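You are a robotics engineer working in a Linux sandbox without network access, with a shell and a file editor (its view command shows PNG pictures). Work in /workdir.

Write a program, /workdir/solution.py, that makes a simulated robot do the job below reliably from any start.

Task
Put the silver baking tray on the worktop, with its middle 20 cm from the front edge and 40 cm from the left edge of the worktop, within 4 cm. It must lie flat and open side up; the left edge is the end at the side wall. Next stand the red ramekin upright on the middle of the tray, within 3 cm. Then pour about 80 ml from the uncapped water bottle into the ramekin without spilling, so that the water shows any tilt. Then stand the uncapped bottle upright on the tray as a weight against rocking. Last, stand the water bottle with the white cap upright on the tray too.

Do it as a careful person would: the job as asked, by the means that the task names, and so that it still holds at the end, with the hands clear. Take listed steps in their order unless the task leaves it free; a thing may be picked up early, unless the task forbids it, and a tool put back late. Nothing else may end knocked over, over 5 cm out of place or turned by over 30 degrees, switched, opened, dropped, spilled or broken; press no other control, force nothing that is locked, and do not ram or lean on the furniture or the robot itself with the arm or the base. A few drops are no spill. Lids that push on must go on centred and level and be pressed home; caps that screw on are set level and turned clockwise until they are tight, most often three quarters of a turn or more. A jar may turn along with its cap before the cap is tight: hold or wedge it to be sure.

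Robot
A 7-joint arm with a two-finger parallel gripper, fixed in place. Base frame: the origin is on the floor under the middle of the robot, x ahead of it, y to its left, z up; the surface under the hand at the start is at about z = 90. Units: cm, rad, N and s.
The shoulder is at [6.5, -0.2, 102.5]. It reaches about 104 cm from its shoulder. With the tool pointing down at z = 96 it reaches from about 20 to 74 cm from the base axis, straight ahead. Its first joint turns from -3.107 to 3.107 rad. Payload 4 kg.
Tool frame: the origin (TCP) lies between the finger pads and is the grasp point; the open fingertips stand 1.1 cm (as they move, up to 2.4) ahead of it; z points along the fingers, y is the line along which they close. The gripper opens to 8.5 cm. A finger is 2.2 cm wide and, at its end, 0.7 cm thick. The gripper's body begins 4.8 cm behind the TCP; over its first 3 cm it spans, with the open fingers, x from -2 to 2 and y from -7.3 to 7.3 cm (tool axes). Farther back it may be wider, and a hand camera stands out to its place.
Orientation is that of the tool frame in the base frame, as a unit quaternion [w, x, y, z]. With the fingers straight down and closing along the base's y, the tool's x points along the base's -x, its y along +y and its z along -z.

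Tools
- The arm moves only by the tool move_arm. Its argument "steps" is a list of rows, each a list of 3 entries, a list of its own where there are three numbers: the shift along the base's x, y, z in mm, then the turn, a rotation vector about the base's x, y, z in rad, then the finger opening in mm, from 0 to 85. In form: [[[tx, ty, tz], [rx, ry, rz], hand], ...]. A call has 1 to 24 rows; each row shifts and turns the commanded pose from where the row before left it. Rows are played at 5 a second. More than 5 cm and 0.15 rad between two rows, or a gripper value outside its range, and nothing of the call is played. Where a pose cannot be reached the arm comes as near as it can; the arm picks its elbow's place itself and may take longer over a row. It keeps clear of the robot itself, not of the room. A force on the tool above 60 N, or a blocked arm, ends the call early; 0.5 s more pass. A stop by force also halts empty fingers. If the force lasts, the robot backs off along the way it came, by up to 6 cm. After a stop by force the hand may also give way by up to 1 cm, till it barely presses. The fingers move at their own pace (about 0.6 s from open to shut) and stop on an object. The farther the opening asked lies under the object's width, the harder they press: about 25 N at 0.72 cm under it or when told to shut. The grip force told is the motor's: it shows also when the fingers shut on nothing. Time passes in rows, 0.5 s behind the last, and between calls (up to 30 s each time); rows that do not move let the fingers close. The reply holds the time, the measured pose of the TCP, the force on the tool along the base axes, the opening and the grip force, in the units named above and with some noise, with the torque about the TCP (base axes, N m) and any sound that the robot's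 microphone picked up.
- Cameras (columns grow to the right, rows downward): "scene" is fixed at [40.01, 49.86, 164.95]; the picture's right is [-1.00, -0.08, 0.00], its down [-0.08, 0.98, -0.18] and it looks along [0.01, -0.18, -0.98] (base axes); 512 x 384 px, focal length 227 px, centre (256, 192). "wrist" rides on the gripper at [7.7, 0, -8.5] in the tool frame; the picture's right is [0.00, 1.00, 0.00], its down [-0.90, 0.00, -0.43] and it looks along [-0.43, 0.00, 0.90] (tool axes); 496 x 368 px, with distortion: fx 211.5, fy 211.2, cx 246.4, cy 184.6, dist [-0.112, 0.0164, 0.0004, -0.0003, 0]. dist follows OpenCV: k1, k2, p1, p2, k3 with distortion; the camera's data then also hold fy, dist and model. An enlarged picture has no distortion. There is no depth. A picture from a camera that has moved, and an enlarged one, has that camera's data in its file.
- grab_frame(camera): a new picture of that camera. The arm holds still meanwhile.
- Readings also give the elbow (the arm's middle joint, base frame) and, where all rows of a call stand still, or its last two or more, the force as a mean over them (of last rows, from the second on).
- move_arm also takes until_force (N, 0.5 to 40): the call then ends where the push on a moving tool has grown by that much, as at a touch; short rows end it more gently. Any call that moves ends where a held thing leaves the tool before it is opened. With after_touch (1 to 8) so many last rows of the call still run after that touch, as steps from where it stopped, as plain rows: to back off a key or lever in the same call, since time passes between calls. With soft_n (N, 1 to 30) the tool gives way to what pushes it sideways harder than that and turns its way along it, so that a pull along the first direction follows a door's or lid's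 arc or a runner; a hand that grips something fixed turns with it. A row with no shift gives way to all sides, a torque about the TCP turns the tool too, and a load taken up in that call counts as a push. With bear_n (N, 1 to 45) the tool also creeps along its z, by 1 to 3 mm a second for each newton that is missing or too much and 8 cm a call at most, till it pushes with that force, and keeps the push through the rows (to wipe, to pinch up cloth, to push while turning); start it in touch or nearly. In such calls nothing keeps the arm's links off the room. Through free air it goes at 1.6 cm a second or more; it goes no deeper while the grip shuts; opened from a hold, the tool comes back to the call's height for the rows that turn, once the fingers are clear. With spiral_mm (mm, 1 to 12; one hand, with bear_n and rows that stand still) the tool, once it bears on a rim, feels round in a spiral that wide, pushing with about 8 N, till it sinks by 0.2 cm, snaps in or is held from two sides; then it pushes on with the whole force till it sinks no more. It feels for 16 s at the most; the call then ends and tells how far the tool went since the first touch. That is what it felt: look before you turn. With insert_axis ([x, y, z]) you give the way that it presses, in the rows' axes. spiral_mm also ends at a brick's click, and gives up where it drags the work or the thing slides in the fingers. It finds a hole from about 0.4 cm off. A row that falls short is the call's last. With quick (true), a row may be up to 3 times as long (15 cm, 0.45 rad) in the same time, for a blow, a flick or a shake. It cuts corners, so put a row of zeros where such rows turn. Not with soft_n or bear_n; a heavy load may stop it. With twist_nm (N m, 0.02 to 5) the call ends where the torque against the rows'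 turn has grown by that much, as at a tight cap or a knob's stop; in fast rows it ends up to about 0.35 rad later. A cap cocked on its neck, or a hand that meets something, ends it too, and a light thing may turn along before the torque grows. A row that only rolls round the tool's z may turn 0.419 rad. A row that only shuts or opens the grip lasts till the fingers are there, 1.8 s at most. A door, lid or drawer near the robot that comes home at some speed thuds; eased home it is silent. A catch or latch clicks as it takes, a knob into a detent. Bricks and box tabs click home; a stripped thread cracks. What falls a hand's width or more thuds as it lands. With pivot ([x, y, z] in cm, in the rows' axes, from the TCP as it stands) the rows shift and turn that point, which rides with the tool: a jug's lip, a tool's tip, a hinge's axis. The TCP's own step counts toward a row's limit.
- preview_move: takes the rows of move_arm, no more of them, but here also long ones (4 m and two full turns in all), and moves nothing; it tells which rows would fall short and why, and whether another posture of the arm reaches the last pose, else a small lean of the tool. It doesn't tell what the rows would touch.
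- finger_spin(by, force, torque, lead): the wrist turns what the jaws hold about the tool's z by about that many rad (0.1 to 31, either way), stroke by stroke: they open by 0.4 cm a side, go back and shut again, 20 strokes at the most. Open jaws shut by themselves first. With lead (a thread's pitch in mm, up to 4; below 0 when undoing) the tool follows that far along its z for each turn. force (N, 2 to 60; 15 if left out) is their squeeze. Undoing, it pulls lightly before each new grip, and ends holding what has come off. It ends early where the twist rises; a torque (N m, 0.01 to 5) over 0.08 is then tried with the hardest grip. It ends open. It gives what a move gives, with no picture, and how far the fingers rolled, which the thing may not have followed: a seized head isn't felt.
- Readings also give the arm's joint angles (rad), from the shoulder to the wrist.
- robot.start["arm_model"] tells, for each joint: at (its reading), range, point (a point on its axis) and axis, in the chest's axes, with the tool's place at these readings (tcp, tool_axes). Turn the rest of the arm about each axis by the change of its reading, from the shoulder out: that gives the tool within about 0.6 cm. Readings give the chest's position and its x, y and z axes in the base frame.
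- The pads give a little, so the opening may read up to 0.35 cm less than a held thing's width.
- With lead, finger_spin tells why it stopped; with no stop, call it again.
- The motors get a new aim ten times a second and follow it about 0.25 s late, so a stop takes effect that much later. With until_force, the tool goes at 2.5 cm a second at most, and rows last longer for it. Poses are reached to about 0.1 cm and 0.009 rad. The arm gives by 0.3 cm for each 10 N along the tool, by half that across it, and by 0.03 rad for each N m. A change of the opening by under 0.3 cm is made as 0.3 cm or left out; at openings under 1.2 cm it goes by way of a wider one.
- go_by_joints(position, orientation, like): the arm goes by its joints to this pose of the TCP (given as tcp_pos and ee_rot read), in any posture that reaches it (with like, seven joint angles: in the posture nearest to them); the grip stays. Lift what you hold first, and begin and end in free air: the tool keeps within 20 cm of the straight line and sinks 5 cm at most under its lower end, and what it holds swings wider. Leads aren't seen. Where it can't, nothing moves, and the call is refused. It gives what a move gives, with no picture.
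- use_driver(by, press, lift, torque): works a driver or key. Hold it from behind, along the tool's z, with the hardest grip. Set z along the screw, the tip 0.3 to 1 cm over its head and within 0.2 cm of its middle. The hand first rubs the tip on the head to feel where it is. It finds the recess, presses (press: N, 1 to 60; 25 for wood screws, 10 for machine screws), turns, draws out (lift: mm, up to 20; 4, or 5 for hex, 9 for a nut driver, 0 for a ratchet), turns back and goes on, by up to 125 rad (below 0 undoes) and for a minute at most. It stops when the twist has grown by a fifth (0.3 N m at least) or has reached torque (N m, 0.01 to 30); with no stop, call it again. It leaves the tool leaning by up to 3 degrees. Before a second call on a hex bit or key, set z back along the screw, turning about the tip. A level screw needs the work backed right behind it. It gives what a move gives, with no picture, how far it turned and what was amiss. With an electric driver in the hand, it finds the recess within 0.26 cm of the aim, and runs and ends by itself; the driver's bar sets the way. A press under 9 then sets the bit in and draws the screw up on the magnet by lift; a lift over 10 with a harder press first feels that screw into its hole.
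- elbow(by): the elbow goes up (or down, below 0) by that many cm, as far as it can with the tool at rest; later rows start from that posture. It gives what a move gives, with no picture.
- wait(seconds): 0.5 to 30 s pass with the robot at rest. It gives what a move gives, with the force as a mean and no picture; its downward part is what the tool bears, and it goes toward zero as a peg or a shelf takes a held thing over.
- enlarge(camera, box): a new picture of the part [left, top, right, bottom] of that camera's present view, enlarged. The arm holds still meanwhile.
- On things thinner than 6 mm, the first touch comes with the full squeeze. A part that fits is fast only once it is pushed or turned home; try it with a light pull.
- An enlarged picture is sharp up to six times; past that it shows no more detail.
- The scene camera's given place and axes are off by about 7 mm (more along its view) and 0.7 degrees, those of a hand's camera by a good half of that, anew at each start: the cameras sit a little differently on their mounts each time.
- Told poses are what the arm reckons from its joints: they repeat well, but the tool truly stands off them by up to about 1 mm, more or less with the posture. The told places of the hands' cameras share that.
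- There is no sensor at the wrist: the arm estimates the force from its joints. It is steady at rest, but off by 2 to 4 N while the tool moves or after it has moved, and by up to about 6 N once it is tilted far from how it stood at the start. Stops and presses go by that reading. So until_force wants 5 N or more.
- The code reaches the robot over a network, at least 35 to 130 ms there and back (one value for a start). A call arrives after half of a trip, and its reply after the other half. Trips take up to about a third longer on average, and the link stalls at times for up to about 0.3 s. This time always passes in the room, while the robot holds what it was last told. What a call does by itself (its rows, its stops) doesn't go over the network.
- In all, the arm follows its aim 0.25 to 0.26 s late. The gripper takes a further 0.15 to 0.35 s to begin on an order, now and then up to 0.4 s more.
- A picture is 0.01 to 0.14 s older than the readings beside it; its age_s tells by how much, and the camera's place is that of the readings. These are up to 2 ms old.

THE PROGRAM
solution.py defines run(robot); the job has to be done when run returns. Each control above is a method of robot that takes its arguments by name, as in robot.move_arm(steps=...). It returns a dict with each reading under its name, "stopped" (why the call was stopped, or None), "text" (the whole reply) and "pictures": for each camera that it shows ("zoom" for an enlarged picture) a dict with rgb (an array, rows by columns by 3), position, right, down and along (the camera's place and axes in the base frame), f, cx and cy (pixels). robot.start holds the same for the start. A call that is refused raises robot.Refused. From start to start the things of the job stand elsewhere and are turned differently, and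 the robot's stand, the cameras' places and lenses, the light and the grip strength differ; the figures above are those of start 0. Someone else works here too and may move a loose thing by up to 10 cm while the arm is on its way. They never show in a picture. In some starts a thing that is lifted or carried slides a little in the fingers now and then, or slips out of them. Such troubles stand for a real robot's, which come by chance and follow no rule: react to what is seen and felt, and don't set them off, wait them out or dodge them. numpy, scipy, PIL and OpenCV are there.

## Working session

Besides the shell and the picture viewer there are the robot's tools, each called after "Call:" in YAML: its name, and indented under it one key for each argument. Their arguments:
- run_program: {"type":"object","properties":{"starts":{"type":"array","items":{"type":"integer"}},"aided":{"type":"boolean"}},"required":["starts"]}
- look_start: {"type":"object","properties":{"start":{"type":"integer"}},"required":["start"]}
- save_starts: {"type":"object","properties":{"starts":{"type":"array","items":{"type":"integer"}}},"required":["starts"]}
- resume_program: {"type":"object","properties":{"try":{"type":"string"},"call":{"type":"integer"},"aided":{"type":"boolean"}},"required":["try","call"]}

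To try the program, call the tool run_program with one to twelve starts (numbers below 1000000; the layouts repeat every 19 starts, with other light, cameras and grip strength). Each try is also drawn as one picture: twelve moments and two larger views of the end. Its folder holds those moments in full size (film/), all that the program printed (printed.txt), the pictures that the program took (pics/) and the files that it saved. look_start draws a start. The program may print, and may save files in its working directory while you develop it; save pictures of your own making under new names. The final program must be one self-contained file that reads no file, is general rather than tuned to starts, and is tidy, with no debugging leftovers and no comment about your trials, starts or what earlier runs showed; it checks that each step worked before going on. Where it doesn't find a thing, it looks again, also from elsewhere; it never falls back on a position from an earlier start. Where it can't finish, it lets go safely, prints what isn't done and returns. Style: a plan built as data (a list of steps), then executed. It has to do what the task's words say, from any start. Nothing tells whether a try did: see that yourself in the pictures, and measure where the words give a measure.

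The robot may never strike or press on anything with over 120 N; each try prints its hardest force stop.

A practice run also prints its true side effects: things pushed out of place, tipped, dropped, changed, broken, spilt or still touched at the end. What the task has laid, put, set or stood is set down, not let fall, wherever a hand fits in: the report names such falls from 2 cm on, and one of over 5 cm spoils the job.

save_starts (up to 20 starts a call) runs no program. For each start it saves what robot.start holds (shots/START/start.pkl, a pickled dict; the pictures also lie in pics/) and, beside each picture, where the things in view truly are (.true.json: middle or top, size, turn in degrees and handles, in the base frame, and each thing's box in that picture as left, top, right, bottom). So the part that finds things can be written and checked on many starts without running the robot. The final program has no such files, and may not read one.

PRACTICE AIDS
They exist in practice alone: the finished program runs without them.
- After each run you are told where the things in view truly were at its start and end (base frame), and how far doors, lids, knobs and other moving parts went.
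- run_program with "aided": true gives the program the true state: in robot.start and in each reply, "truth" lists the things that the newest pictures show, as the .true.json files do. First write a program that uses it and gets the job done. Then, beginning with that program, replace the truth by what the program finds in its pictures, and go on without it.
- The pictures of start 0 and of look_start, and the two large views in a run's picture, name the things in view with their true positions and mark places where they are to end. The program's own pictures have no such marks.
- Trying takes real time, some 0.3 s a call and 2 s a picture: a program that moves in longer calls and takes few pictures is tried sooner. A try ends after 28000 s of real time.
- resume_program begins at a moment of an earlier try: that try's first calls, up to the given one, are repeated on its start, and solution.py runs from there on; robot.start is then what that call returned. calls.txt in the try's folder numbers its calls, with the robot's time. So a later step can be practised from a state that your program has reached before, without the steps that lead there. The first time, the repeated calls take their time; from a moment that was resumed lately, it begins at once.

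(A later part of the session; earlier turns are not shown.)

Call:
run_program:
  starts: [250,263,252,255,246,239]
  aided: true

```text
start 250: the program ran to its end; ended at 340 s after 208 calls; force stops 0; side effects: none; picture: runs/054_start250/film.png
truly, at the start (base frame, cm): baking tray middle [47.9, 48.2, 90.9], turned 134.0 degrees; worktop end top [28.3, 53.8, 90.0], turned -45.0 degrees; ramekin middle [36.3, 18.7, 92.3], turned 39.0 degrees; baking sheet top [47.9, 48.2, 90.4], turned 134.0 degrees; water bottle middle [46.7, 14.2, 99.6], turned -45.0 degrees; water bottle middle [53.7, 18.7, 99.6], turned -42.0 degrees; bottle cap middle [53.7, 18.7, 108.9], turned -42.0 degrees; bottle cap middle [62.2, -5.6, 90.7], turned -45.0 degrees
truly, at the end (base frame, cm): baking tray middle [24.4, 49.1, 90.9], turned 135.0 degrees; worktop end top [28.3, 53.8, 90.0], turned -45.0 degrees; ramekin middle [24.5, 48.7, 92.7], turned 36.0 degrees; baking sheet top [24.4, 49.1, 90.4], turned 135.0 degrees; water bottle middle [36.8, 44.8, 100.0], turned -32.0 degrees; water bottle middle [28.7, 36.0, 100.0], turned 4.0 degrees; bottle cap middle [28.7, 36.0, 109.3], turned 4.0 degrees; dial middle [-4.3, 63.6, 94.8], turned to 0.0 degrees (shut 0.0, open 355.0)
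truly, parts that move: dial turns from 0 (shut) to 355 (open) degrees: 0 at the start, 0 to 0 on the way, 0 at the end; microwave timer dial turns from 0 (shut) to 300 (open) degrees: 0 at the start, 0 to 0 on the way, 0 at the end
! staged slide uncapped bottle 2 [ 41.77  19.51 103.11]
! slip 0.70 [-4.1   0.02 -0.06]
Could not yet pour 80 ml into the ramekin: the uncapped bottle has slid far in the fingers
! slip 0.73 [-0.81  0.37  2.51]
! slip 0.71 [-1.3   0.65  4.99]
! ramekin [0. 0. 0.] 0.82
poured: tilt 80.2 gives 77, waterline 75, bottle 74
The ramekin holds about 75 ml
! staged slide capped bottle 4 [ 35.05  31.15 103.07]
! slip 0.51 [-2.28  1.33  5.09]

start 263: the program ran to its end; ended at 471 s after 299 calls; force stops 0; side effects: none; picture: runs/054_start263/film.png
truly, at the start (base frame, cm): baking tray middle [43.1, 43.2, 90.9], turned -45.0 degrees; worktop end top [24.7, 50.2, 90.0], turned -45.0 degrees; ramekin middle [28.7, 14.7, 92.3], turned -132.0 degrees; baking sheet top [43.1, 43.2, 90.4], turned -45.0 degrees; water bottle middle [46.9, 4.8, 99.6], turned 145.0 degrees; water bottle middle [55.6, -0.9, 99.6], turned -146.0 degrees; bottle cap middle [55.6, -0.9, 108.9], turned -146.0 degrees; bottle cap middle [58.7, -9.2, 90.7], turned -45.0 degrees
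truly, at the end (base frame, cm): baking tray middle [20.4, 45.9, 90.9], turned -45.0 degrees; worktop end top [24.7, 50.2, 90.0], turned -45.0 degrees; ramekin middle [20.4, 45.9, 92.7], turned -132.0 degrees; baking sheet top [20.4, 45.9, 90.4], turned -45.0 degrees; water bottle middle [32.8, 41.6, 100.0], turned -178.0 degrees; water bottle middle [24.5, 32.9, 100.0], turned -86.0 degrees; bottle cap middle [24.5, 32.9, 109.3], turned -86.0 degrees; dial middle [-7.8, 60.1, 94.8], turned to 0.0 degrees (shut 0.0, open 355.0); kitchen timer middle [-7.8, 60.1, 91.7], turned -30.0 degrees
truly, parts that move: dial turns from 0 (shut) to 355 (open) degrees: 0 at the start, 0 to 0 on the way, 0 at the end; top tool unit drawer slides from 0 (shut) to 475 (open) mm: 0 at the start, 0 to 0 on the way, 0 at the end; microwave timer dial turns from 0 (shut) to 300 (open) degrees: 0 at the start, 0 to 0 on the way, 0 at the end; second tool unit drawer slides from 0 (shut) to 475 (open) mm: 0 at the start, 0 to 0 on the way, 0 at the end
! slip 0.61 [-4.04  0.36 -0.17]
Could not yet pour 80 ml into the ramekin: the uncapped bottle has slid far in the fingers
! staged slide uncapped bottle 3 [ 44.59  10.47 103.03]
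! slip 0.65 [-4.06  0.04 -0.26]
Could not yet pour 80 ml into the ramekin: the uncapped bottle has slid far in the fingers
! ramekin [-0.12  0.42  0.  ] 0.92
! slip 0.73 [-0.31  0.29  4.91]
poured: tilt 81.0 gives 89, waterline 85, bottle 83
The ramekin holds about 85 ml
! staged slide capped bottle 2 [ 50.34   4.5  103.16]
! slip 0.61 [-4.16 -0.27 -0.24]
Could not yet stand the capped bottle on the tray: the capped bottle has slid far in the fingers
! slip 0.48 [-4.02  0.18 -1.06]
Could not yet stand the capped bottle on the tray: the capped bottle has slid far in the fingers
! slip 0.68 [-0.53  0.37  2.91]

start 252: the program ran to its end; ended at 373 s after 251 calls; force stops 0; side effects: none; picture: runs/054_start252/film.png
truly, at the start (base frame, cm): baking tray middle [46.6, 53.8, 90.9], turned -45.0 degrees; worktop end top [28.3, 60.8, 90.0], turned -45.0 degrees; ramekin middle [35.1, 26.8, 92.3], turned 4.0 degrees; baking sheet top [46.6, 53.8, 90.4], turned -45.0 degrees; water bottle middle [48.6, 13.2, 99.6], turned -125.0 degrees; water bottle middle [69.5, 14.0, 99.6], turned -53.0 degrees
truly, at the end (base frame, cm): baking tray middle [24.0, 56.5, 90.9], turned -45.0 degrees; worktop end top [28.3, 60.8, 90.0], turned -45.0 degrees; ramekin middle [23.9, 56.2, 92.7], turned 3.0 degrees; baking sheet top [24.0, 56.5, 90.4], turned -45.0 degrees; water bottle middle [36.5, 52.3, 100.0], turned -91.0 degrees; water bottle middle [28.5, 43.4, 100.0], turned -10.0 degrees; bottle cap middle [28.5, 43.4, 109.3], turned -10.0 degrees; dial middle [-4.3, 70.7, 94.8], turned to 0.0 degrees (shut 0.0, open 355.0)
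truly, parts that move: dial turns from 0 (shut) to 355 (open) degrees: 0 at the start, 0 to 0 on the way, 0 at the end; top tool unit drawer slides from 0 (shut) to 475 (open) mm: 0 at the start, 0 to 0 on the way, 0 at the end; microwave timer dial turns from 0 (shut) to 300 (open) degrees: 0 at the start, 0 to 0 on the way, 0 at the end
! staged slide uncapped bottle 3 [ 42.29  23.55 103.03]
! slip 0.71 [-4.02  0.1   0.49]
Could not yet pour 80 ml into the ramekin: the uncapped bottle has slid far in the fingers
! stopped move_arm stopped in row 3: the held thing left the tool; the commanded pose is now the measured one
! ramekin [0.   0.24 0.  ] 1.00
poured: tilt 81.4 gives 94, waterline 78, bottle 78
The ramekin holds about 78 ml
! staged slide capped bottle 2 [ 62.6   18.26 103.17]
! slip 0.62 [-4.18  0.05  0.23]
Could not yet stand the capped bottle on the tray: the capped bottle has slid far in the fingers

start 255: the program ran to its end; ended at 420 s after 267 calls; force stops 0; side effects: none; picture: runs/054_start255/film.png
truly, at the start (base frame, cm): baking tray middle [46.7, 39.6, 90.9], turned -45.0 degrees; worktop end top [28.3, 46.7, 90.0], turned -45.0 degrees; ramekin middle [34.1, 10.1, 92.3], turned -19.0 degrees; baking sheet top [46.7, 39.6, 90.4], turned -45.0 degrees; water bottle middle [48.2, 2.8, 99.6], turned 119.0 degrees; water bottle middle [67.4, 0.4, 99.6], turned 97.0 degrees; bottle cap middle [67.4, 0.4, 108.9], turned 97.0 degrees; bottle cap middle [62.2, -12.7, 90.7], turned -45.0 degrees
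truly, at the end (base frame, cm): baking tray middle [24.0, 42.5, 90.9], turned -45.0 degrees; worktop end top [28.3, 46.7, 90.0], turned -45.0 degrees; ramekin middle [23.8, 42.2, 92.7], turned -21.0 degrees; baking sheet top [24.0, 42.5, 90.4], turned -45.0 degrees; water bottle middle [36.2, 38.3, 100.0], turned 158.0 degrees; water bottle middle [28.1, 29.4, 100.0], turned 157.0 degrees; bottle cap middle [28.1, 29.4, 109.3], turned 157.0 degrees; dial middle [-4.3, 56.6, 94.8], turned to 0.0 degrees (shut 0.0, open 355.0); kitchen timer middle [-4.3, 56.6, 91.7], turned -30.0 degrees
truly, parts that move: dial turns from 0 (shut) to 355 (open) degrees: 0 at the start, 0 to 0 on the way, 0 at the end; spray bottle trigger turns from 0 (shut) to 20 (open) degrees: -0 at the start, -0 to -0 on the way, -0 at the end; top tool unit drawer slides from 0 (shut) to 475 (open) mm: 0 at the start, 0 to 0 on the way, 0 at the end; microwave timer dial turns from 0 (shut) to 300 (open) degrees: 0 at the start, 0 to 0 on the way, 0 at the end
! slip 0.69 [-2.69  0.03  0.35]
Could not yet pour 80 ml into the ramekin: the uncapped bottle has slid far in the fingers
! staged slide uncapped bottle 2 [ 48.36   2.4  103.02]
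! slip 0.57 [-3.97 -0.42 -0.78]
Could not yet pour 80 ml into the ramekin: the uncapped bottle has slid far in the fingers
! slip 0.78 [-0.53  0.34  2.66]
! ramekin [0.   0.18 0.  ] 0.72
poured: tilt 80.6 gives 83, waterline 82, bottle 76
The ramekin holds about 82 ml
! staged slide capped bottle 4 [ 47.78  14.45 103.04]
! slip 0.58 [-4.07 -0.02 -0.68]
Could not yet stand the capped bottle on the tray: the capped bottle has slid far in the fingers

start 246: the program ran to its end; ended at 375 s after 237 calls; force stops 0; side effects: none; picture: runs/054_start246/film.png
truly, at the start (base frame, cm): baking tray middle [46.7, 46.7, 90.9], turned -45.0 degrees; worktop end top [28.3, 53.8, 90.0], turned -45.0 degrees; ramekin middle [34.2, 19.8, 92.3], turned 101.0 degrees; baking sheet top [46.7, 46.7, 90.4], turned -45.0 degrees; water bottle middle [48.6, 17.3, 99.6], turned -23.0 degrees; water bottle middle [64.1, 5.0, 99.6], turned -134.0 degrees; bottle cap middle [64.1, 5.0, 108.9], turned -134.0 degrees
truly, at the end (base frame, cm): baking tray middle [23.8, 49.5, 90.9], turned -45.0 degrees; worktop end top [28.3, 53.8, 90.0], turned -45.0 degrees; ramekin middle [23.5, 49.4, 92.7], turned 102.0 degrees; baking sheet top [23.8, 49.5, 90.4], turned -45.0 degrees; water bottle middle [36.1, 45.5, 100.0], turned 10.0 degrees; water bottle middle [28.1, 36.5, 100.0], turned -73.0 degrees; bottle cap middle [28.1, 36.5, 109.3], turned -73.0 degrees; dial middle [-4.3, 63.6, 94.8], turned to 0.0 degrees (shut 0.0, open 355.0); kitchen timer middle [-4.3, 63.6, 91.7], turned -30.0 degrees
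truly, parts that move: dial turns from 0 (shut) to 355 (open) degrees: 0 at the start, 0 to 0 on the way, 0 at the end; microwave timer dial turns from 0 (shut) to 300 (open) degrees: 0 at the start, 0 to 0 on the way, 0 at the end; microwave power dial turns from 0 (shut) to 180 (open) degrees: 180 at the start, 180 to 180 on the way, 180 at the end; top tool unit drawer slides from 0 (shut) to 475 (open) mm: 0 at the start, 0 to 0 on the way, 0 at the end
! swings wider [ 20.63  46.59 116.91] [ 26.21  23.47 127.  ]
! staged slide uncapped bottle 1 [ 48.57  17.25 103.06]
! slip 0.66 [-4.11 -0.5  -0.47]
Could not yet pour 80 ml into the ramekin: the uncapped bottle has slid far in the fingers
! ramekin [0.   0.18 0.  ] 0.66
poured: tilt 81.4 gives 96, waterline 80, bottle 82
The ramekin holds about 82 ml
! staged slide capped bottle 3 [ 52.    15.42 102.97]
! slip 0.51 [-4.1   0.01 -2.02]
Could not yet stand the capped bottle on the tray: the capped bottle has slid far in the fingers

start 239: the program ran to its end; ended at 437 s after 272 calls; force stops 0; side effects: none; picture: runs/054_start239/film.png
truly, at the start (base frame, cm): baking tray middle [50.2, 43.2, 90.9], turned -45.0 degrees; worktop end top [31.8, 50.2, 90.0], turned -45.0 degrees; ramekin middle [38.0, 19.9, 92.3], turned 146.0 degrees; baking sheet top [50.2, 43.2, 90.4], turned -45.0 degrees; water bottle middle [46.0, 9.5, 99.6], turned 20.0 degrees; water bottle middle [59.9, 4.5, 99.6], turned 62.0 degrees; bottle cap middle [59.9, 4.5, 108.9], turned 62.0 degrees
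truly, at the end (base frame, cm): baking tray middle [27.4, 46.0, 90.9], turned -45.0 degrees; worktop end top [31.8, 50.2, 90.0], turned -45.0 degrees; ramekin middle [27.6, 45.4, 92.7], turned 148.0 degrees; baking sheet top [27.4, 46.0, 90.4], turned -45.0 degrees; water bottle middle [39.9, 40.2, 100.0], turned 48.0 degrees; water bottle middle [31.7, 32.7, 100.0], turned 109.0 degrees; bottle cap middle [31.7, 32.7, 109.3], turned 109.0 degrees; dial middle [-0.7, 60.1, 94.8], turned to 0.0 degrees (shut 0.0, open 355.0)
truly, parts that move: dial turns from 0 (shut) to 355 (open) degrees: 0 at the start, 0 to 0 on the way, 0 at the end; top tool unit drawer slides from 0 (shut) to 475 (open) mm: 0 at the start, 0 to 0 on the way, 0 at the end; microwave timer dial turns from 0 (shut) to 300 (open) degrees: 0 at the start, 0 to 0 on the way, 0 at the end
! staged slide uncapped bottle 1 [ 45.99   9.73 102.97]
! slip 0.54 [-4.   -0.17  0.59]
Could not yet pour 80 ml into the ramekin: the uncapped bottle has slid far in the fingers
! slip 0.65 [-0.73  0.53  3.92]
! ramekin [-0.06  0.36  0.  ] 0.90
! slip 0.56 [-1.12  1.46 14.91]
poured: tilt 81.4 gives 96, waterline 78, bottle 78
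The ramekin holds about 78 ml
! slip 0.51 [-2.87  0.3   3.06]
Could not yet stand the capped bottle on the tray: the capped bottle has slid far in the fingers
! staged slide capped bottle 3 [ 55.27   9.74 102.98]
! slip 0.57 [-4.13 -0.21  0.32]
Could not yet stand the capped bottle on the tray: the capped bottle has slid far in the fingers
```

```bash
cd /workdir; ls; ls dev | head -80; cat dev/build.py
```

```text
dev
pics
runs
shots
solution.py
start0
__pycache__
build.py
c1.py
c10.py
c11.py
c12.py
c2.py
c3.py
c4.py
c5.py
c6.py
c7.py
c8.py
c9.py
cal.pkl
cal.py
col.py
corner.py
data.py
devlog.py
e1.py
e10.py
e2.py
e3.py
e4.py
e5.py
e6.py
e7.py
e8.py
e9.py
endv.py
h1.py
h2.py
h3.py
h4.py
h5.py
h6.py
h7.py
h8.py
h9.py
held.py
kin1.py
l1.py
l2.py
lastw.py
lastz.py
lib.py
m0.png
m1.py
m18.png
m2.py
m3.py
m4.py
m9.png
mast.py
mont.py
mont2.py
o1.py
old_p1.py
old_p2.py
old_p4.py
p1_base.py
p2_find.py
p3_arm.py
p4_job.py
pics.py
plan_rand.py
plan_sim.py
prof.py
r1.py
r2.py
ref.pkl
resume.py
runlog.py
s1.py
s2.py
s3.py
s4.py
s5.py
s6.py
import sys,re
dev=len(sys.argv)<2 or sys.argv[1]!='final'
out=''
for f in('p1_base','p2_find','p3_arm','p4_job'):
    t=open(f'/workdir/dev/{f}.py').read()
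    t=re.sub(r'^from p\d_\w+ import \*  #DEV\n','',t)
    out+=t
if dev: out=out.replace('from devlog import',"import sys; sys.path.insert(0,'/workdir/dev')\nfrom devlog import")
else: out=''.join(l for l in out.splitlines(True) if not l.rstrip().endswith('#DEV'))
open('/workdir/solution.py','w').write(out); print(len(out.splitlines()),'lines')
```

```bash
cd /workdir; python3 dev/build.py final; awk 'length>120' solution.py; grep -nE "dbg|LOG\(|#DEV|devlog|SPY|HELD\(|truth|open\(" solution.py; python3 -m pyflakes solution.py 2>&1 | head; python3 -c "import ast;ast.parse(open('solution.py').read())"; diff dev/solution_final_1135.py solution.py | head -200
```

```text
1542 lines
python3.13: No module named pyflakes
49c49
<     """It is not known how the load sits in the fingers."""
---
>     """The load is not held well enough to be carried on."""
388c388
<     return feet[scores.argmax()] if scores.max() > 0.3 else None
---
>     return feet[scores.argmax()] if scores.max() > 0.22 else None
1278c1278
<         """Take the load there. A bottle goes in short legs, and is raised again where it has slid down."""
---
>         """Take the load there. A bottle goes in short legs; one that slid down is stood down or raised again."""
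1295a1296,1297
>             if load.has_slid_far and self.can_stand_here():
>                 raise HoldLost(f"the {load.name} has slid far in the fingers")
1297a1300,1308
>     def can_stand_here(self):
>         """Whether the load hangs upright over free worktop, with a free way out for the hand."""
>         load, tool, scene = self.load, self.arm.pose, self.scene
>         here = tool.to_room(load.foot)
>         way_out = [tool, *self.way_out_from(load.name, tool)]
>         return (length(flat(tool.axes @ load.axis)) < 0.07 and scene.within_rim(here) < 0
>                 and length(scene.standing_room(load.name, here) - here) < 0.5
>                 and min(gaps(way_out, hand_spheres(OPEN), scene.obstacles(load.name)).values()) > 0.3)
> 
1387,1392c1398,1406
<         """Tilt halfway, from where the ramekin shows through the bottle, and see that it stands there."""
<         self.tilt_to(azimuth, 45, 20)
<         seen = find_far_rim(self.check_hold().view, self.scene.feet[RAMEKIN])
<         if seen is None:
<             raise Trouble("the ramekin is not under the bottle's mouth")
<         self.scene.feet[RAMEKIN] = seen
---
>         """Tilt about halfway, from where the ramekin shows through the bottle, and see that it stands there."""
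>         for tilt in (45, 41):
>             self.tilt_to(azimuth, tilt, 20)
>             self.check_hold()
>             seen = find_far_rim(self.look_past_the_mouth(), self.scene.feet[RAMEKIN])
>             if seen is not None:
>                 self.scene.feet[RAMEKIN] = seen
>                 return
>         raise Trouble("the ramekin is not under the bottle's mouth")
```

```bash
cd /workdir; sed -n 1,420p solution.py
```

```text
"""Set up a baking tray with a ramekin of water and two bottles on the worktop.

Lengths are in cm, angles in degrees unless a name says otherwise, places in the base frame.
"""
from dataclasses import dataclass, field
from itertools import combinations

import cv2
import numpy as np
from scipy import ndimage, optimize
from scipy.spatial.transform import Rotation

UP = np.array([0.0, 0.0, 1.0])
CLOSING = np.array([0.0, 1.0, 0.0])     # in the tool frame

# The job
TRAY_FROM_LEFT, TRAY_FROM_FRONT = 40.0, 20.0
WATER_ML = 80.0

# The things
RAMEKIN, UNCAPPED, CAPPED = "ramekin", "uncapped bottle", "capped bottle"
WORKTOP = 90.0
TRAY_LENGTH, TRAY_WIDTH, TRAY_HEIGHT, TRAY_FLOOR = 39.0, 27.0, 1.8, 0.4
RAMEKIN_RADIUS, RAMEKIN_HEIGHT, RAMEKIN_BORE = 4.5, 4.6, 3.83
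BOTTLE_RADIUS, BOTTLE_HEIGHT, BOTTLE_WALL = 3.15, 19.3, 0.1
BOTTLE_PROFILE = np.array([(0.0, 2.6), (0.8, 3.08), (13.8, 3.08), (14.6, 2.88), (15.4, 2.63), (16.2, 2.27),
                           (17.0, 1.81), (17.7, 1.32), (18.1, 1.25), (19.3, 1.25)])     # (height, radius)

# The robot
UPPER_ARM, FOREARM, WRIST_TO_TOOL = 42.0, 31.4, 31.0
REACH = 88.0                        # from the base axis, with the hand level
MAST_FOOT, MAST_HEAD = np.array([-4.0, 16.0, 0.0]), np.array([1.0, 15.0, 156.0])
ROWS_A_SECOND, ROWS_A_CALL = 5, 24
OPEN, HALF_OPEN = 85.0, 40.0        # mm

# How things are handled
SAFE_HEIGHT = WORKTOP + 27.0        # the empty hand crosses above the bottles
LIFT = 4.0                          # enough to clear the tray's rim
BOTTLE_GRIP_HEIGHT, BOTTLE_GRIP_PITCH = 9.0, 15.0
BOTTLE_GRIP_FORCE = 18.0            # N; a full squeeze would crush the thin plastic
TRIES = 6


class Trouble(Exception):
    """A step did not go as planned."""


class HoldLost(Trouble):
    """The load is not held well enough to be carried on."""


class Blocked(Trouble):
    """There is no room for a move; by names the thing that is most in the way, if there is one."""

    def __init__(self, message, by):
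        super().__init__(message)
        self.by = by


# ---------------------------------------------------------------- geometry

@dataclass
class Pose:
    position: np.ndarray
    axes: np.ndarray

    def moved(self, shift):
        return Pose(self.position + shift, self.axes)

    def to_room(self, points):
        return self.position + points @ self.axes.T

    def to_local(self, points):
        return (points - self.position) @ self.axes


def heading(azimuth):
    """Level unit vectors at these azimuths."""
    a = np.radians(azimuth)
    return np.stack([np.cos(a), np.sin(a), np.zeros_like(a)], -1)


def azimuth_of(vector):
    return float(np.degrees(np.arctan2(vector[1], vector[0])))


def flat(vector):
    return np.asarray(vector, float) * [1, 1, 0]


def length(vector):
    return np.linalg.norm(vector, axis=-1)


def turn(rotation_vector):
    return Rotation.from_rotvec(rotation_vector).as_matrix()


def turn_between(start, end):
    return Rotation.from_matrix(end @ start.T).as_rotvec()


def tool_axes(azimuth, pitch):
    """Fingers toward this azimuth, pitched below level, closing level, camera on top."""
    ahead, p = heading(azimuth), np.radians(pitch)
    z = ahead * np.cos(p) - UP * np.sin(p)
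    x = ahead * np.sin(p) + UP * np.cos(p)
    return np.column_stack([x, np.cross(z, x), z])


def grid(centre, reach, step):
    """A level square of points round centre, indexed [x, y]."""
    ticks = np.arange(-reach, reach + step / 2, step)
    x, y = np.meshgrid(ticks, ticks, indexing="ij")
    return centre + np.stack([x, y, np.zeros_like(x)], -1)


def combinations_of(*spans):
    """All rows of values that lie within (reach, step) of zero."""
    ticks = [np.arange(-reach, reach + step / 2, step) for reach, step in spans]
    return np.stack(np.meshgrid(*ticks, indexing="ij"), -1).reshape(-1, len(spans))


def climb(score, start, steps):
    """The nearest maximum of score, and its value."""
    simplex = np.vstack([start, start + np.diag(steps)])
    best = optimize.minimize(lambda x: -score(x), start, method="Nelder-Mead",
                             options=dict(initial_simplex=simplex, xatol=0.01, fatol=1e-4))
    return best.x, -best.fun


def seen_mean(values, axis=-1, least=0.3):
    """Mean of the values that were in sight; NaN where too few of them were."""
    seen = np.isfinite(values)
    mean = np.where(seen, values, 0).sum(axis) / np.maximum(seen.sum(axis), 1)
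    return np.where(seen.mean(axis) >= least, mean, np.nan)


# ---------------------------------------------------------------- pictures

# What the open hand hides from the wrist camera: the right half, as x/z and y/z of its rays.
HAND_OUTLINE = np.array([(0.0, 0.56), (0.42, 0.56), (0.25, 0.38), (0.27, 0.08), (0.52, 0.08),
                         (0.82, 0.28), (1.7, 0.6), (1.7, 1.6), (0.0, 1.6)])


class Camera:
    """What all wrist pictures of one run share: the error of the mount and the colour cast."""

    def __init__(self):
        self.set_mount(np.zeros(6))
        self.cast = np.zeros(2, np.float32)

    def set_mount(self, error):
        self.error = np.array(error)
        self.shift, self.twist = self.error[:3], turn(np.radians(error[3:]))


class View:
    """A wrist picture, as brightness and colour ratios that can be read at points in the room."""

    def __init__(self, picture, camera, mask_hand=True):
        self.camera = camera
        self.told = Pose(np.array(picture["position"], float),
                         np.column_stack([picture["right"], picture["down"], picture["along"]]))
        self.focal = np.array([picture["f"], picture.get("fy", picture["f"])])
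        self.centre = np.array([picture["cx"], picture["cy"]]) - 0.5
        self.radial = picture.get("dist", (0, 0))[:2]
        logs = np.log(picture["rgb"].astype(np.float32) + 4)
        if mask_hand:
            for side in (1, -1):
                outline = self.pixels_of(ndimage.zoom(HAND_OUTLINE * [side, 1], (6, 1), order=1))
                cv2.fillPoly(logs, [outline.astype(np.int32)], (np.nan,) * 3)
        self.light = logs.mean(2)
        self.ratios = -np.diff(logs, axis=2)

    @property
    def position(self):
        return self.told.to_room(self.camera.shift)

    @property
    def axes(self):
        return self.told.axes @ self.camera.twist

    @property
    def red(self):
        """Red against green; 0 for grey."""
        return self.ratios[..., 0] - self.camera.cast[0]

    @property
    def yellow(self):
        """Green against blue; 0 for grey."""
        return self.ratios[..., 1] - self.camera.cast[1]

    def pixels_of(self, slopes):
        r2 = np.minimum((slopes ** 2).sum(-1, keepdims=True), 4.0)
        return self.centre + self.focal * slopes * (1 + self.radial[0] * r2 + self.radial[1] * r2 ** 2)

    def project(self, points):
        local = (points - self.position) @ self.axes
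        return self.pixels_of(local[..., :2] / np.maximum(local[..., 2:], 1e-3))

    def sample(self, image, points):
        """The image's values at these points of the room; NaN where they are out of sight."""
        return read_pixels(image, self.project(points))


def read_pixels(image, pixels):
    return ndimage.map_coordinates(image, np.moveaxis(pixels, -1, 0)[::-1], order=1, cval=np.nan)


# ---------------------------------------------------------------- finding things

def woodness(view):
    """1 on bare wood, 0 on anything grey."""
    return np.clip((view.red + view.yellow - 0.22) / 0.2, 0, 1)


def redness(view):
    """Above 0 on the ramekin's outside; the colours of very dark parts mean nothing."""
    return np.clip(view.red - view.yellow, 0, 0.8) * (cv2.blur(np.nan_to_num(view.light, nan=5), (5, 5)) > 3.2)


def balance_colours(camera, views):
    """Take the colour cast from the grey parts of these views."""
    ratios = np.vstack([v.ratios[(v.light > 3.8) & (v.light < 5.45)] for v in views])
    warmth = ratios.sum(1)
    camera.cast = np.median(ratios[warmth < np.percentile(warmth, [10, 90]).mean() - 0.1], 0)


def grain_matches(views, plane):
    """Spots of wood grain that two views share, as (view, ray, other view, other ray)."""
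    maps = []
    for view in views:
        grain = view.sample(view.light, plane)
        facing = (view.position - plane)[..., 2] / length(view.position - plane) > 0.4
        wood = facing & (view.sample(woodness(view), plane) > 0.5)
        grain = np.nan_to_num(grain)
        grain = ndimage.gaussian_filter(grain, 1) - ndimage.gaussian_filter(grain, 5)
        maps.append((np.clip(128 + 900 * grain, 0, 255).astype(np.uint8), ndimage.minimum_filter(wood, 15)))
    for i, j in combinations(range(len(views)), 2):
        (one, wood_one), (other, wood_other) = maps[i], maps[j]
        spots = cv2.goodFeaturesToTrack(one, 120, 0.01, 9, mask=(wood_one & wood_other).astype(np.uint8), blockSize=13)
        if spots is None:
            continue
        found, there, _ = cv2.calcOpticalFlowPyrLK(one, other, spots, None, winSize=(21, 21), maxLevel=2)
        again, back, _ = cv2.calcOpticalFlowPyrLK(other, one, found, None, winSize=(21, 21), maxLevel=2)
        good = (there & back).ravel().astype(bool) & (length(again - spots).ravel() < 0.5)
        rays = []
        for view, cells in ((views[i], spots), (views[j], found)):
            row, column = cells[good, 0, 1:], cells[good, 0, :1]
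            points = plane[0, 0] + row * (plane[1, 0] - plane[0, 0]) + column * (plane[0, 1] - plane[0, 0])
            rays += [view, (points - view.position) @ view.axes]
        yield rays


def calibrate(camera, views, middle):
    """Fit the camera's mount so that the views agree on where the worktop's grain lies."""
    def on_surface(view, rays):
        rays = rays @ view.axes.T
        return (view.position + rays * (middle[2] - view.position[2]) / rays[:, 2:])[:, :2]

    def misfit(error, matches):
        camera.set_mount(error)
        gaps = [on_surface(one, rays) - on_surface(other, other_rays) for one, rays, other, other_rays in matches]
        return np.r_[np.concatenate(gaps).ravel() / 0.08, error / 0.5]

    for _ in range(2):
        matches = list(grain_matches(views, grid(middle, 60, 0.25)))
        if sum(len(match[1]) for match in matches) < 30:
            return
        camera.set_mount(optimize.least_squares(misfit, camera.error, loss="soft_l1", args=(matches,)).x)


def mosaic(views, feature, plane):
    """A feature of the pictures laid onto a level plane."""
    return seen_mean(np.array([view.sample(feature(view), plane) for view in views]), 0, least=1e-6)


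def outer_edge(wood, plane, azimuth):
    """The line across this azimuth at which the wood begins: (its length in sight, azimuth, offset)."""
    normal, cell = heading(azimuth), length(plane[1, 0] - plane[0, 0])
    offsets = plane @ normal
    rise = np.nan_to_num(np.dstack(np.gradient(wood))) @ normal[:2]
    near_first_wood = np.abs(offsets - np.percentile(offsets[wood > 0.5], 2)) < 5
    votes, bounds = np.histogram(offsets[near_first_wood], np.arange(-150, 150, 0.25),
                                 weights=rise[near_first_wood] * cell)
    votes = np.convolve(votes, np.hanning(11), "same")
    return votes.max(), azimuth, bounds[votes.argmax()] + 0.125


def find_front_edge(views, middle):
    """The direction into the worktop and the front edge's distance from the robot, or None."""
    plane = grid(middle, 70, 0.5)
    wood = mosaic(views, woodness, plane)
    if (wood > 0.5).sum() < 2000:
        return None
    lines = [outer_edge(wood, plane, a) for a in azimuth_of(middle) + np.arange(-90, 90, 1.5)]
    rough = max(lines, key=lambda line: line[0] * (line[2] > 10))[1]
    extent, azimuth, offset = max(outer_edge(wood, plane, a) for a in rough + np.arange(-1.5, 1.5, 0.1))
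    return (heading(azimuth), offset) if extent > 30 else None


def find_left_edge(views, middle, inward, front):
    """The left edge's offset along the front edge, or None."""
    plane = grid(middle, 90, 0.5)
    wood = mosaic(views, woodness, plane)
    wood[np.abs(plane @ inward - front - 16) > 15] = np.nan
    if not (wood > 0.5).any():
        return None
    extent, _, offset = outer_edge(wood, plane, azimuth_of(inward) - 90)
    return offset if extent > 12 else None


def tray_outline(azimuth, margin):
    """Points along the straight parts of the tray's rim, moved outward by margin."""
    along, across = heading(azimuth), heading(azimuth + 90)
    half_length, half_width = TRAY_LENGTH / 2, TRAY_WIDTH / 2
    sides = [(along, half_length, across, half_width), (across, half_width, along, half_length)]
    return np.vstack([np.arange(2 - reach, reach - 1.9)[:, None] * run + sign * (out + margin) * normal
                      for run, reach, normal, out in sides for sign in (1, -1)])


def find_tray(views, near, reach):
    """The tray's middle (at the height of near) and its long side's azimuth, or None."""
    rim = near + UP * TRAY_HEIGHT
    plane = grid(rim, reach + 26, 1.0)
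    wood = np.nan_to_num(mosaic(views, woodness, plane), nan=0.4).astype(np.float32)
    guesses = []
    for azimuth in np.arange(0.0, 180.0, 3.0):
        kernel = np.zeros((53, 53), np.float32)
        for margin, sign in ((1.2, 1), (-1.2, -1)):
            cells = np.round(tray_outline(azimuth, margin)[:, :2] + 26).astype(int)
            np.add.at(kernel, tuple(cells.T), sign)
        fit = cv2.matchTemplate(wood, kernel, cv2.TM_CCORR)
        i, j = np.unravel_index(fit.argmax(), fit.shape)
        guesses.append((fit[i, j], *plane[i + 26, j + 26, :2], azimuth))
    maps = [(view, woodness(view)) for view in views]

    def contrast(pose, margin):
        outside, inside = (np.r_[pose[:2], rim[2]] + tray_outline(pose[2], m) for m in (margin, -margin))
        steps = [view.sample(image, outside) - view.sample(image, inside) for view, image in maps]
        return np.nan_to_num(seen_mean(seen_mean(np.array(steps), 0, least=1e-6), least=0.5))

    pose, _ = climb(lambda p: contrast(p, 0.6) + contrast(p, 0.3) + contrast(p, 0.15),
                    np.array(max(guesses)[1:]), [0.7, 0.7, 2])
    return (np.r_[pose[:2], near[2]], pose[2]) if contrast(pose, 0.8) > 0.55 else None


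def find_ramekin(views, near, reach, rise=0.0):
    """The foot of an upright ramekin that stands at the height of near or up to rise above it, or None."""
    circle = heading(np.arange(0.0, 360.0, 7.5))
    maps = [(view, redness(view)) for view in views]

    def ring(middles, radius):
        points = middles[..., None, :] + radius * circle
        return seen_mean(np.array([view.sample(image, points) for view, image in maps]), 0, least=1e-6)

    def contrast(middles, slack):
        """Red on the rim's outer edge, and none within it nor beyond it."""
        rim = np.sqrt(np.max([ring(middles, RAMEKIN_RADIUS - 0.1 + s) for s in slack], 0))
        within, beyond = ring(middles, RAMEKIN_RADIUS - 0.9), ring(middles, RAMEKIN_RADIUS + 0.6)
        return np.nan_to_num(seen_mean(rim - 2 * within - 0.3 * beyond, least=0.45))

    plane = grid(near + UP * RAMEKIN_HEIGHT, reach + RAMEKIN_RADIUS, 0.35)
    reddest = np.nan_to_num([view.sample(image, plane) for view, image in maps]).max(0)
    guesses = plane[(ndimage.maximum_filter(reddest, 27) > 0.25) & (np.abs(plane - near)[..., :2].max(-1) < reach)]
    if not len(guesses):
        return None
    guesses = np.vstack([guesses + UP * up for up in np.arange(0, rise + 0.1, 0.9)])
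    guess = guesses[contrast(guesses, (-0.2, 0, 0.2)).argmax()]

    def bounded(fit):
        return np.r_[fit[:2], np.clip(fit[2], plane[0, 0, 2], plane[0, 0, 2] + rise)]

    fit, score = climb(lambda p: contrast(bounded(p), [np.clip(p[3], -0.25, 0.25)]),
                       np.r_[guess, 0], [0.15, 0.15, 0.3, 0.1])
    return bounded(fit) - UP * RAMEKIN_HEIGHT if score > 0.18 else None


def find_far_rim(view, near):
    """The foot of a ramekin close to near whose far rim shows through the tilted bottle, or None."""
    red = redness(view)
    arc = heading(azimuth_of(np.cross(UP, view.axes[:, 0])) + np.arange(-80.0, 81.0, 5.0))
    feet = near + np.pad(combinations_of((1.5, 0.06), (1.5, 0.06)), [(0, 0), (0, 1)])
    on, within, beyond = (view.sample(red, (feet + UP * RAMEKIN_HEIGHT)[:, None] + (RAMEKIN_RADIUS + out) * arc)
                          for out in (-0.1, -0.6, 0.4))
    scores = np.nan_to_num(seen_mean(np.tanh((on - np.maximum(within, beyond)) / 0.1)))
    return feet[scores.argmax()] if scores.max() > 0.22 else None


def label_hue(view):
    """Above 0 on a bottle's cream label, below 0 on its brown band; 0 on wood and on grey."""
    hue = np.clip(view.yellow - 1.75 * view.red, -0.15, 0.2) * np.clip((view.yellow - 0.08) / 0.1, 0, 1)
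    plain = (view.light < 3.9) | (view.red - view.yellow > 0.15)
    return np.where(plain, 0, hue)


def bottle_face(view, feet, heights, sides):
    """Points on the side of upright bottles that faces the camera, indexed [bottle, height, side]."""
    toward = flat(view.position - feet)[..., None, None, :]
    toward /= length(toward)[..., None]
    radius = np.interp(heights, *BOTTLE_PROFILE.T)[:, None]
    bulge = np.sqrt(np.maximum(radius ** 2 - sides ** 2, 0))
    return (feet[..., None, None, :] + heights[:, None, None] * UP
            + sides[:, None] * np.cross(UP, toward) + bulge[..., None] * toward)


def label_match(view, hue, feet, step):
    """How well the view shows a bottle's label above each of these feet."""
    heights, sides = np.arange(7.0, 14.2, step), np.arange(-4.0, 4.01, step)
    profile = np.interp(heights, [7.7, 8.2, 8.7, 9.4, 12.3, 13.0], [-0.2, -0.8, -0.7, 1, 1, 0])
    pattern = profile[:, None] * np.interp(np.abs(sides), [2.8, 3.3], [1, 0])
    pattern = (pattern - pattern.mean()) / pattern.std()
    seen = view.sample(hue, bottle_face(view, feet, heights, sides))
    seen = seen.reshape(*seen.shape[:-2], -1)
    seen = seen - seen_mean(seen)[..., None]
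    return seen_mean(seen * pattern.ravel(), least=0.75) / np.sqrt(seen_mean(seen ** 2) + 0.03 ** 2)


def find_bottles(views, near, reach, least):
```

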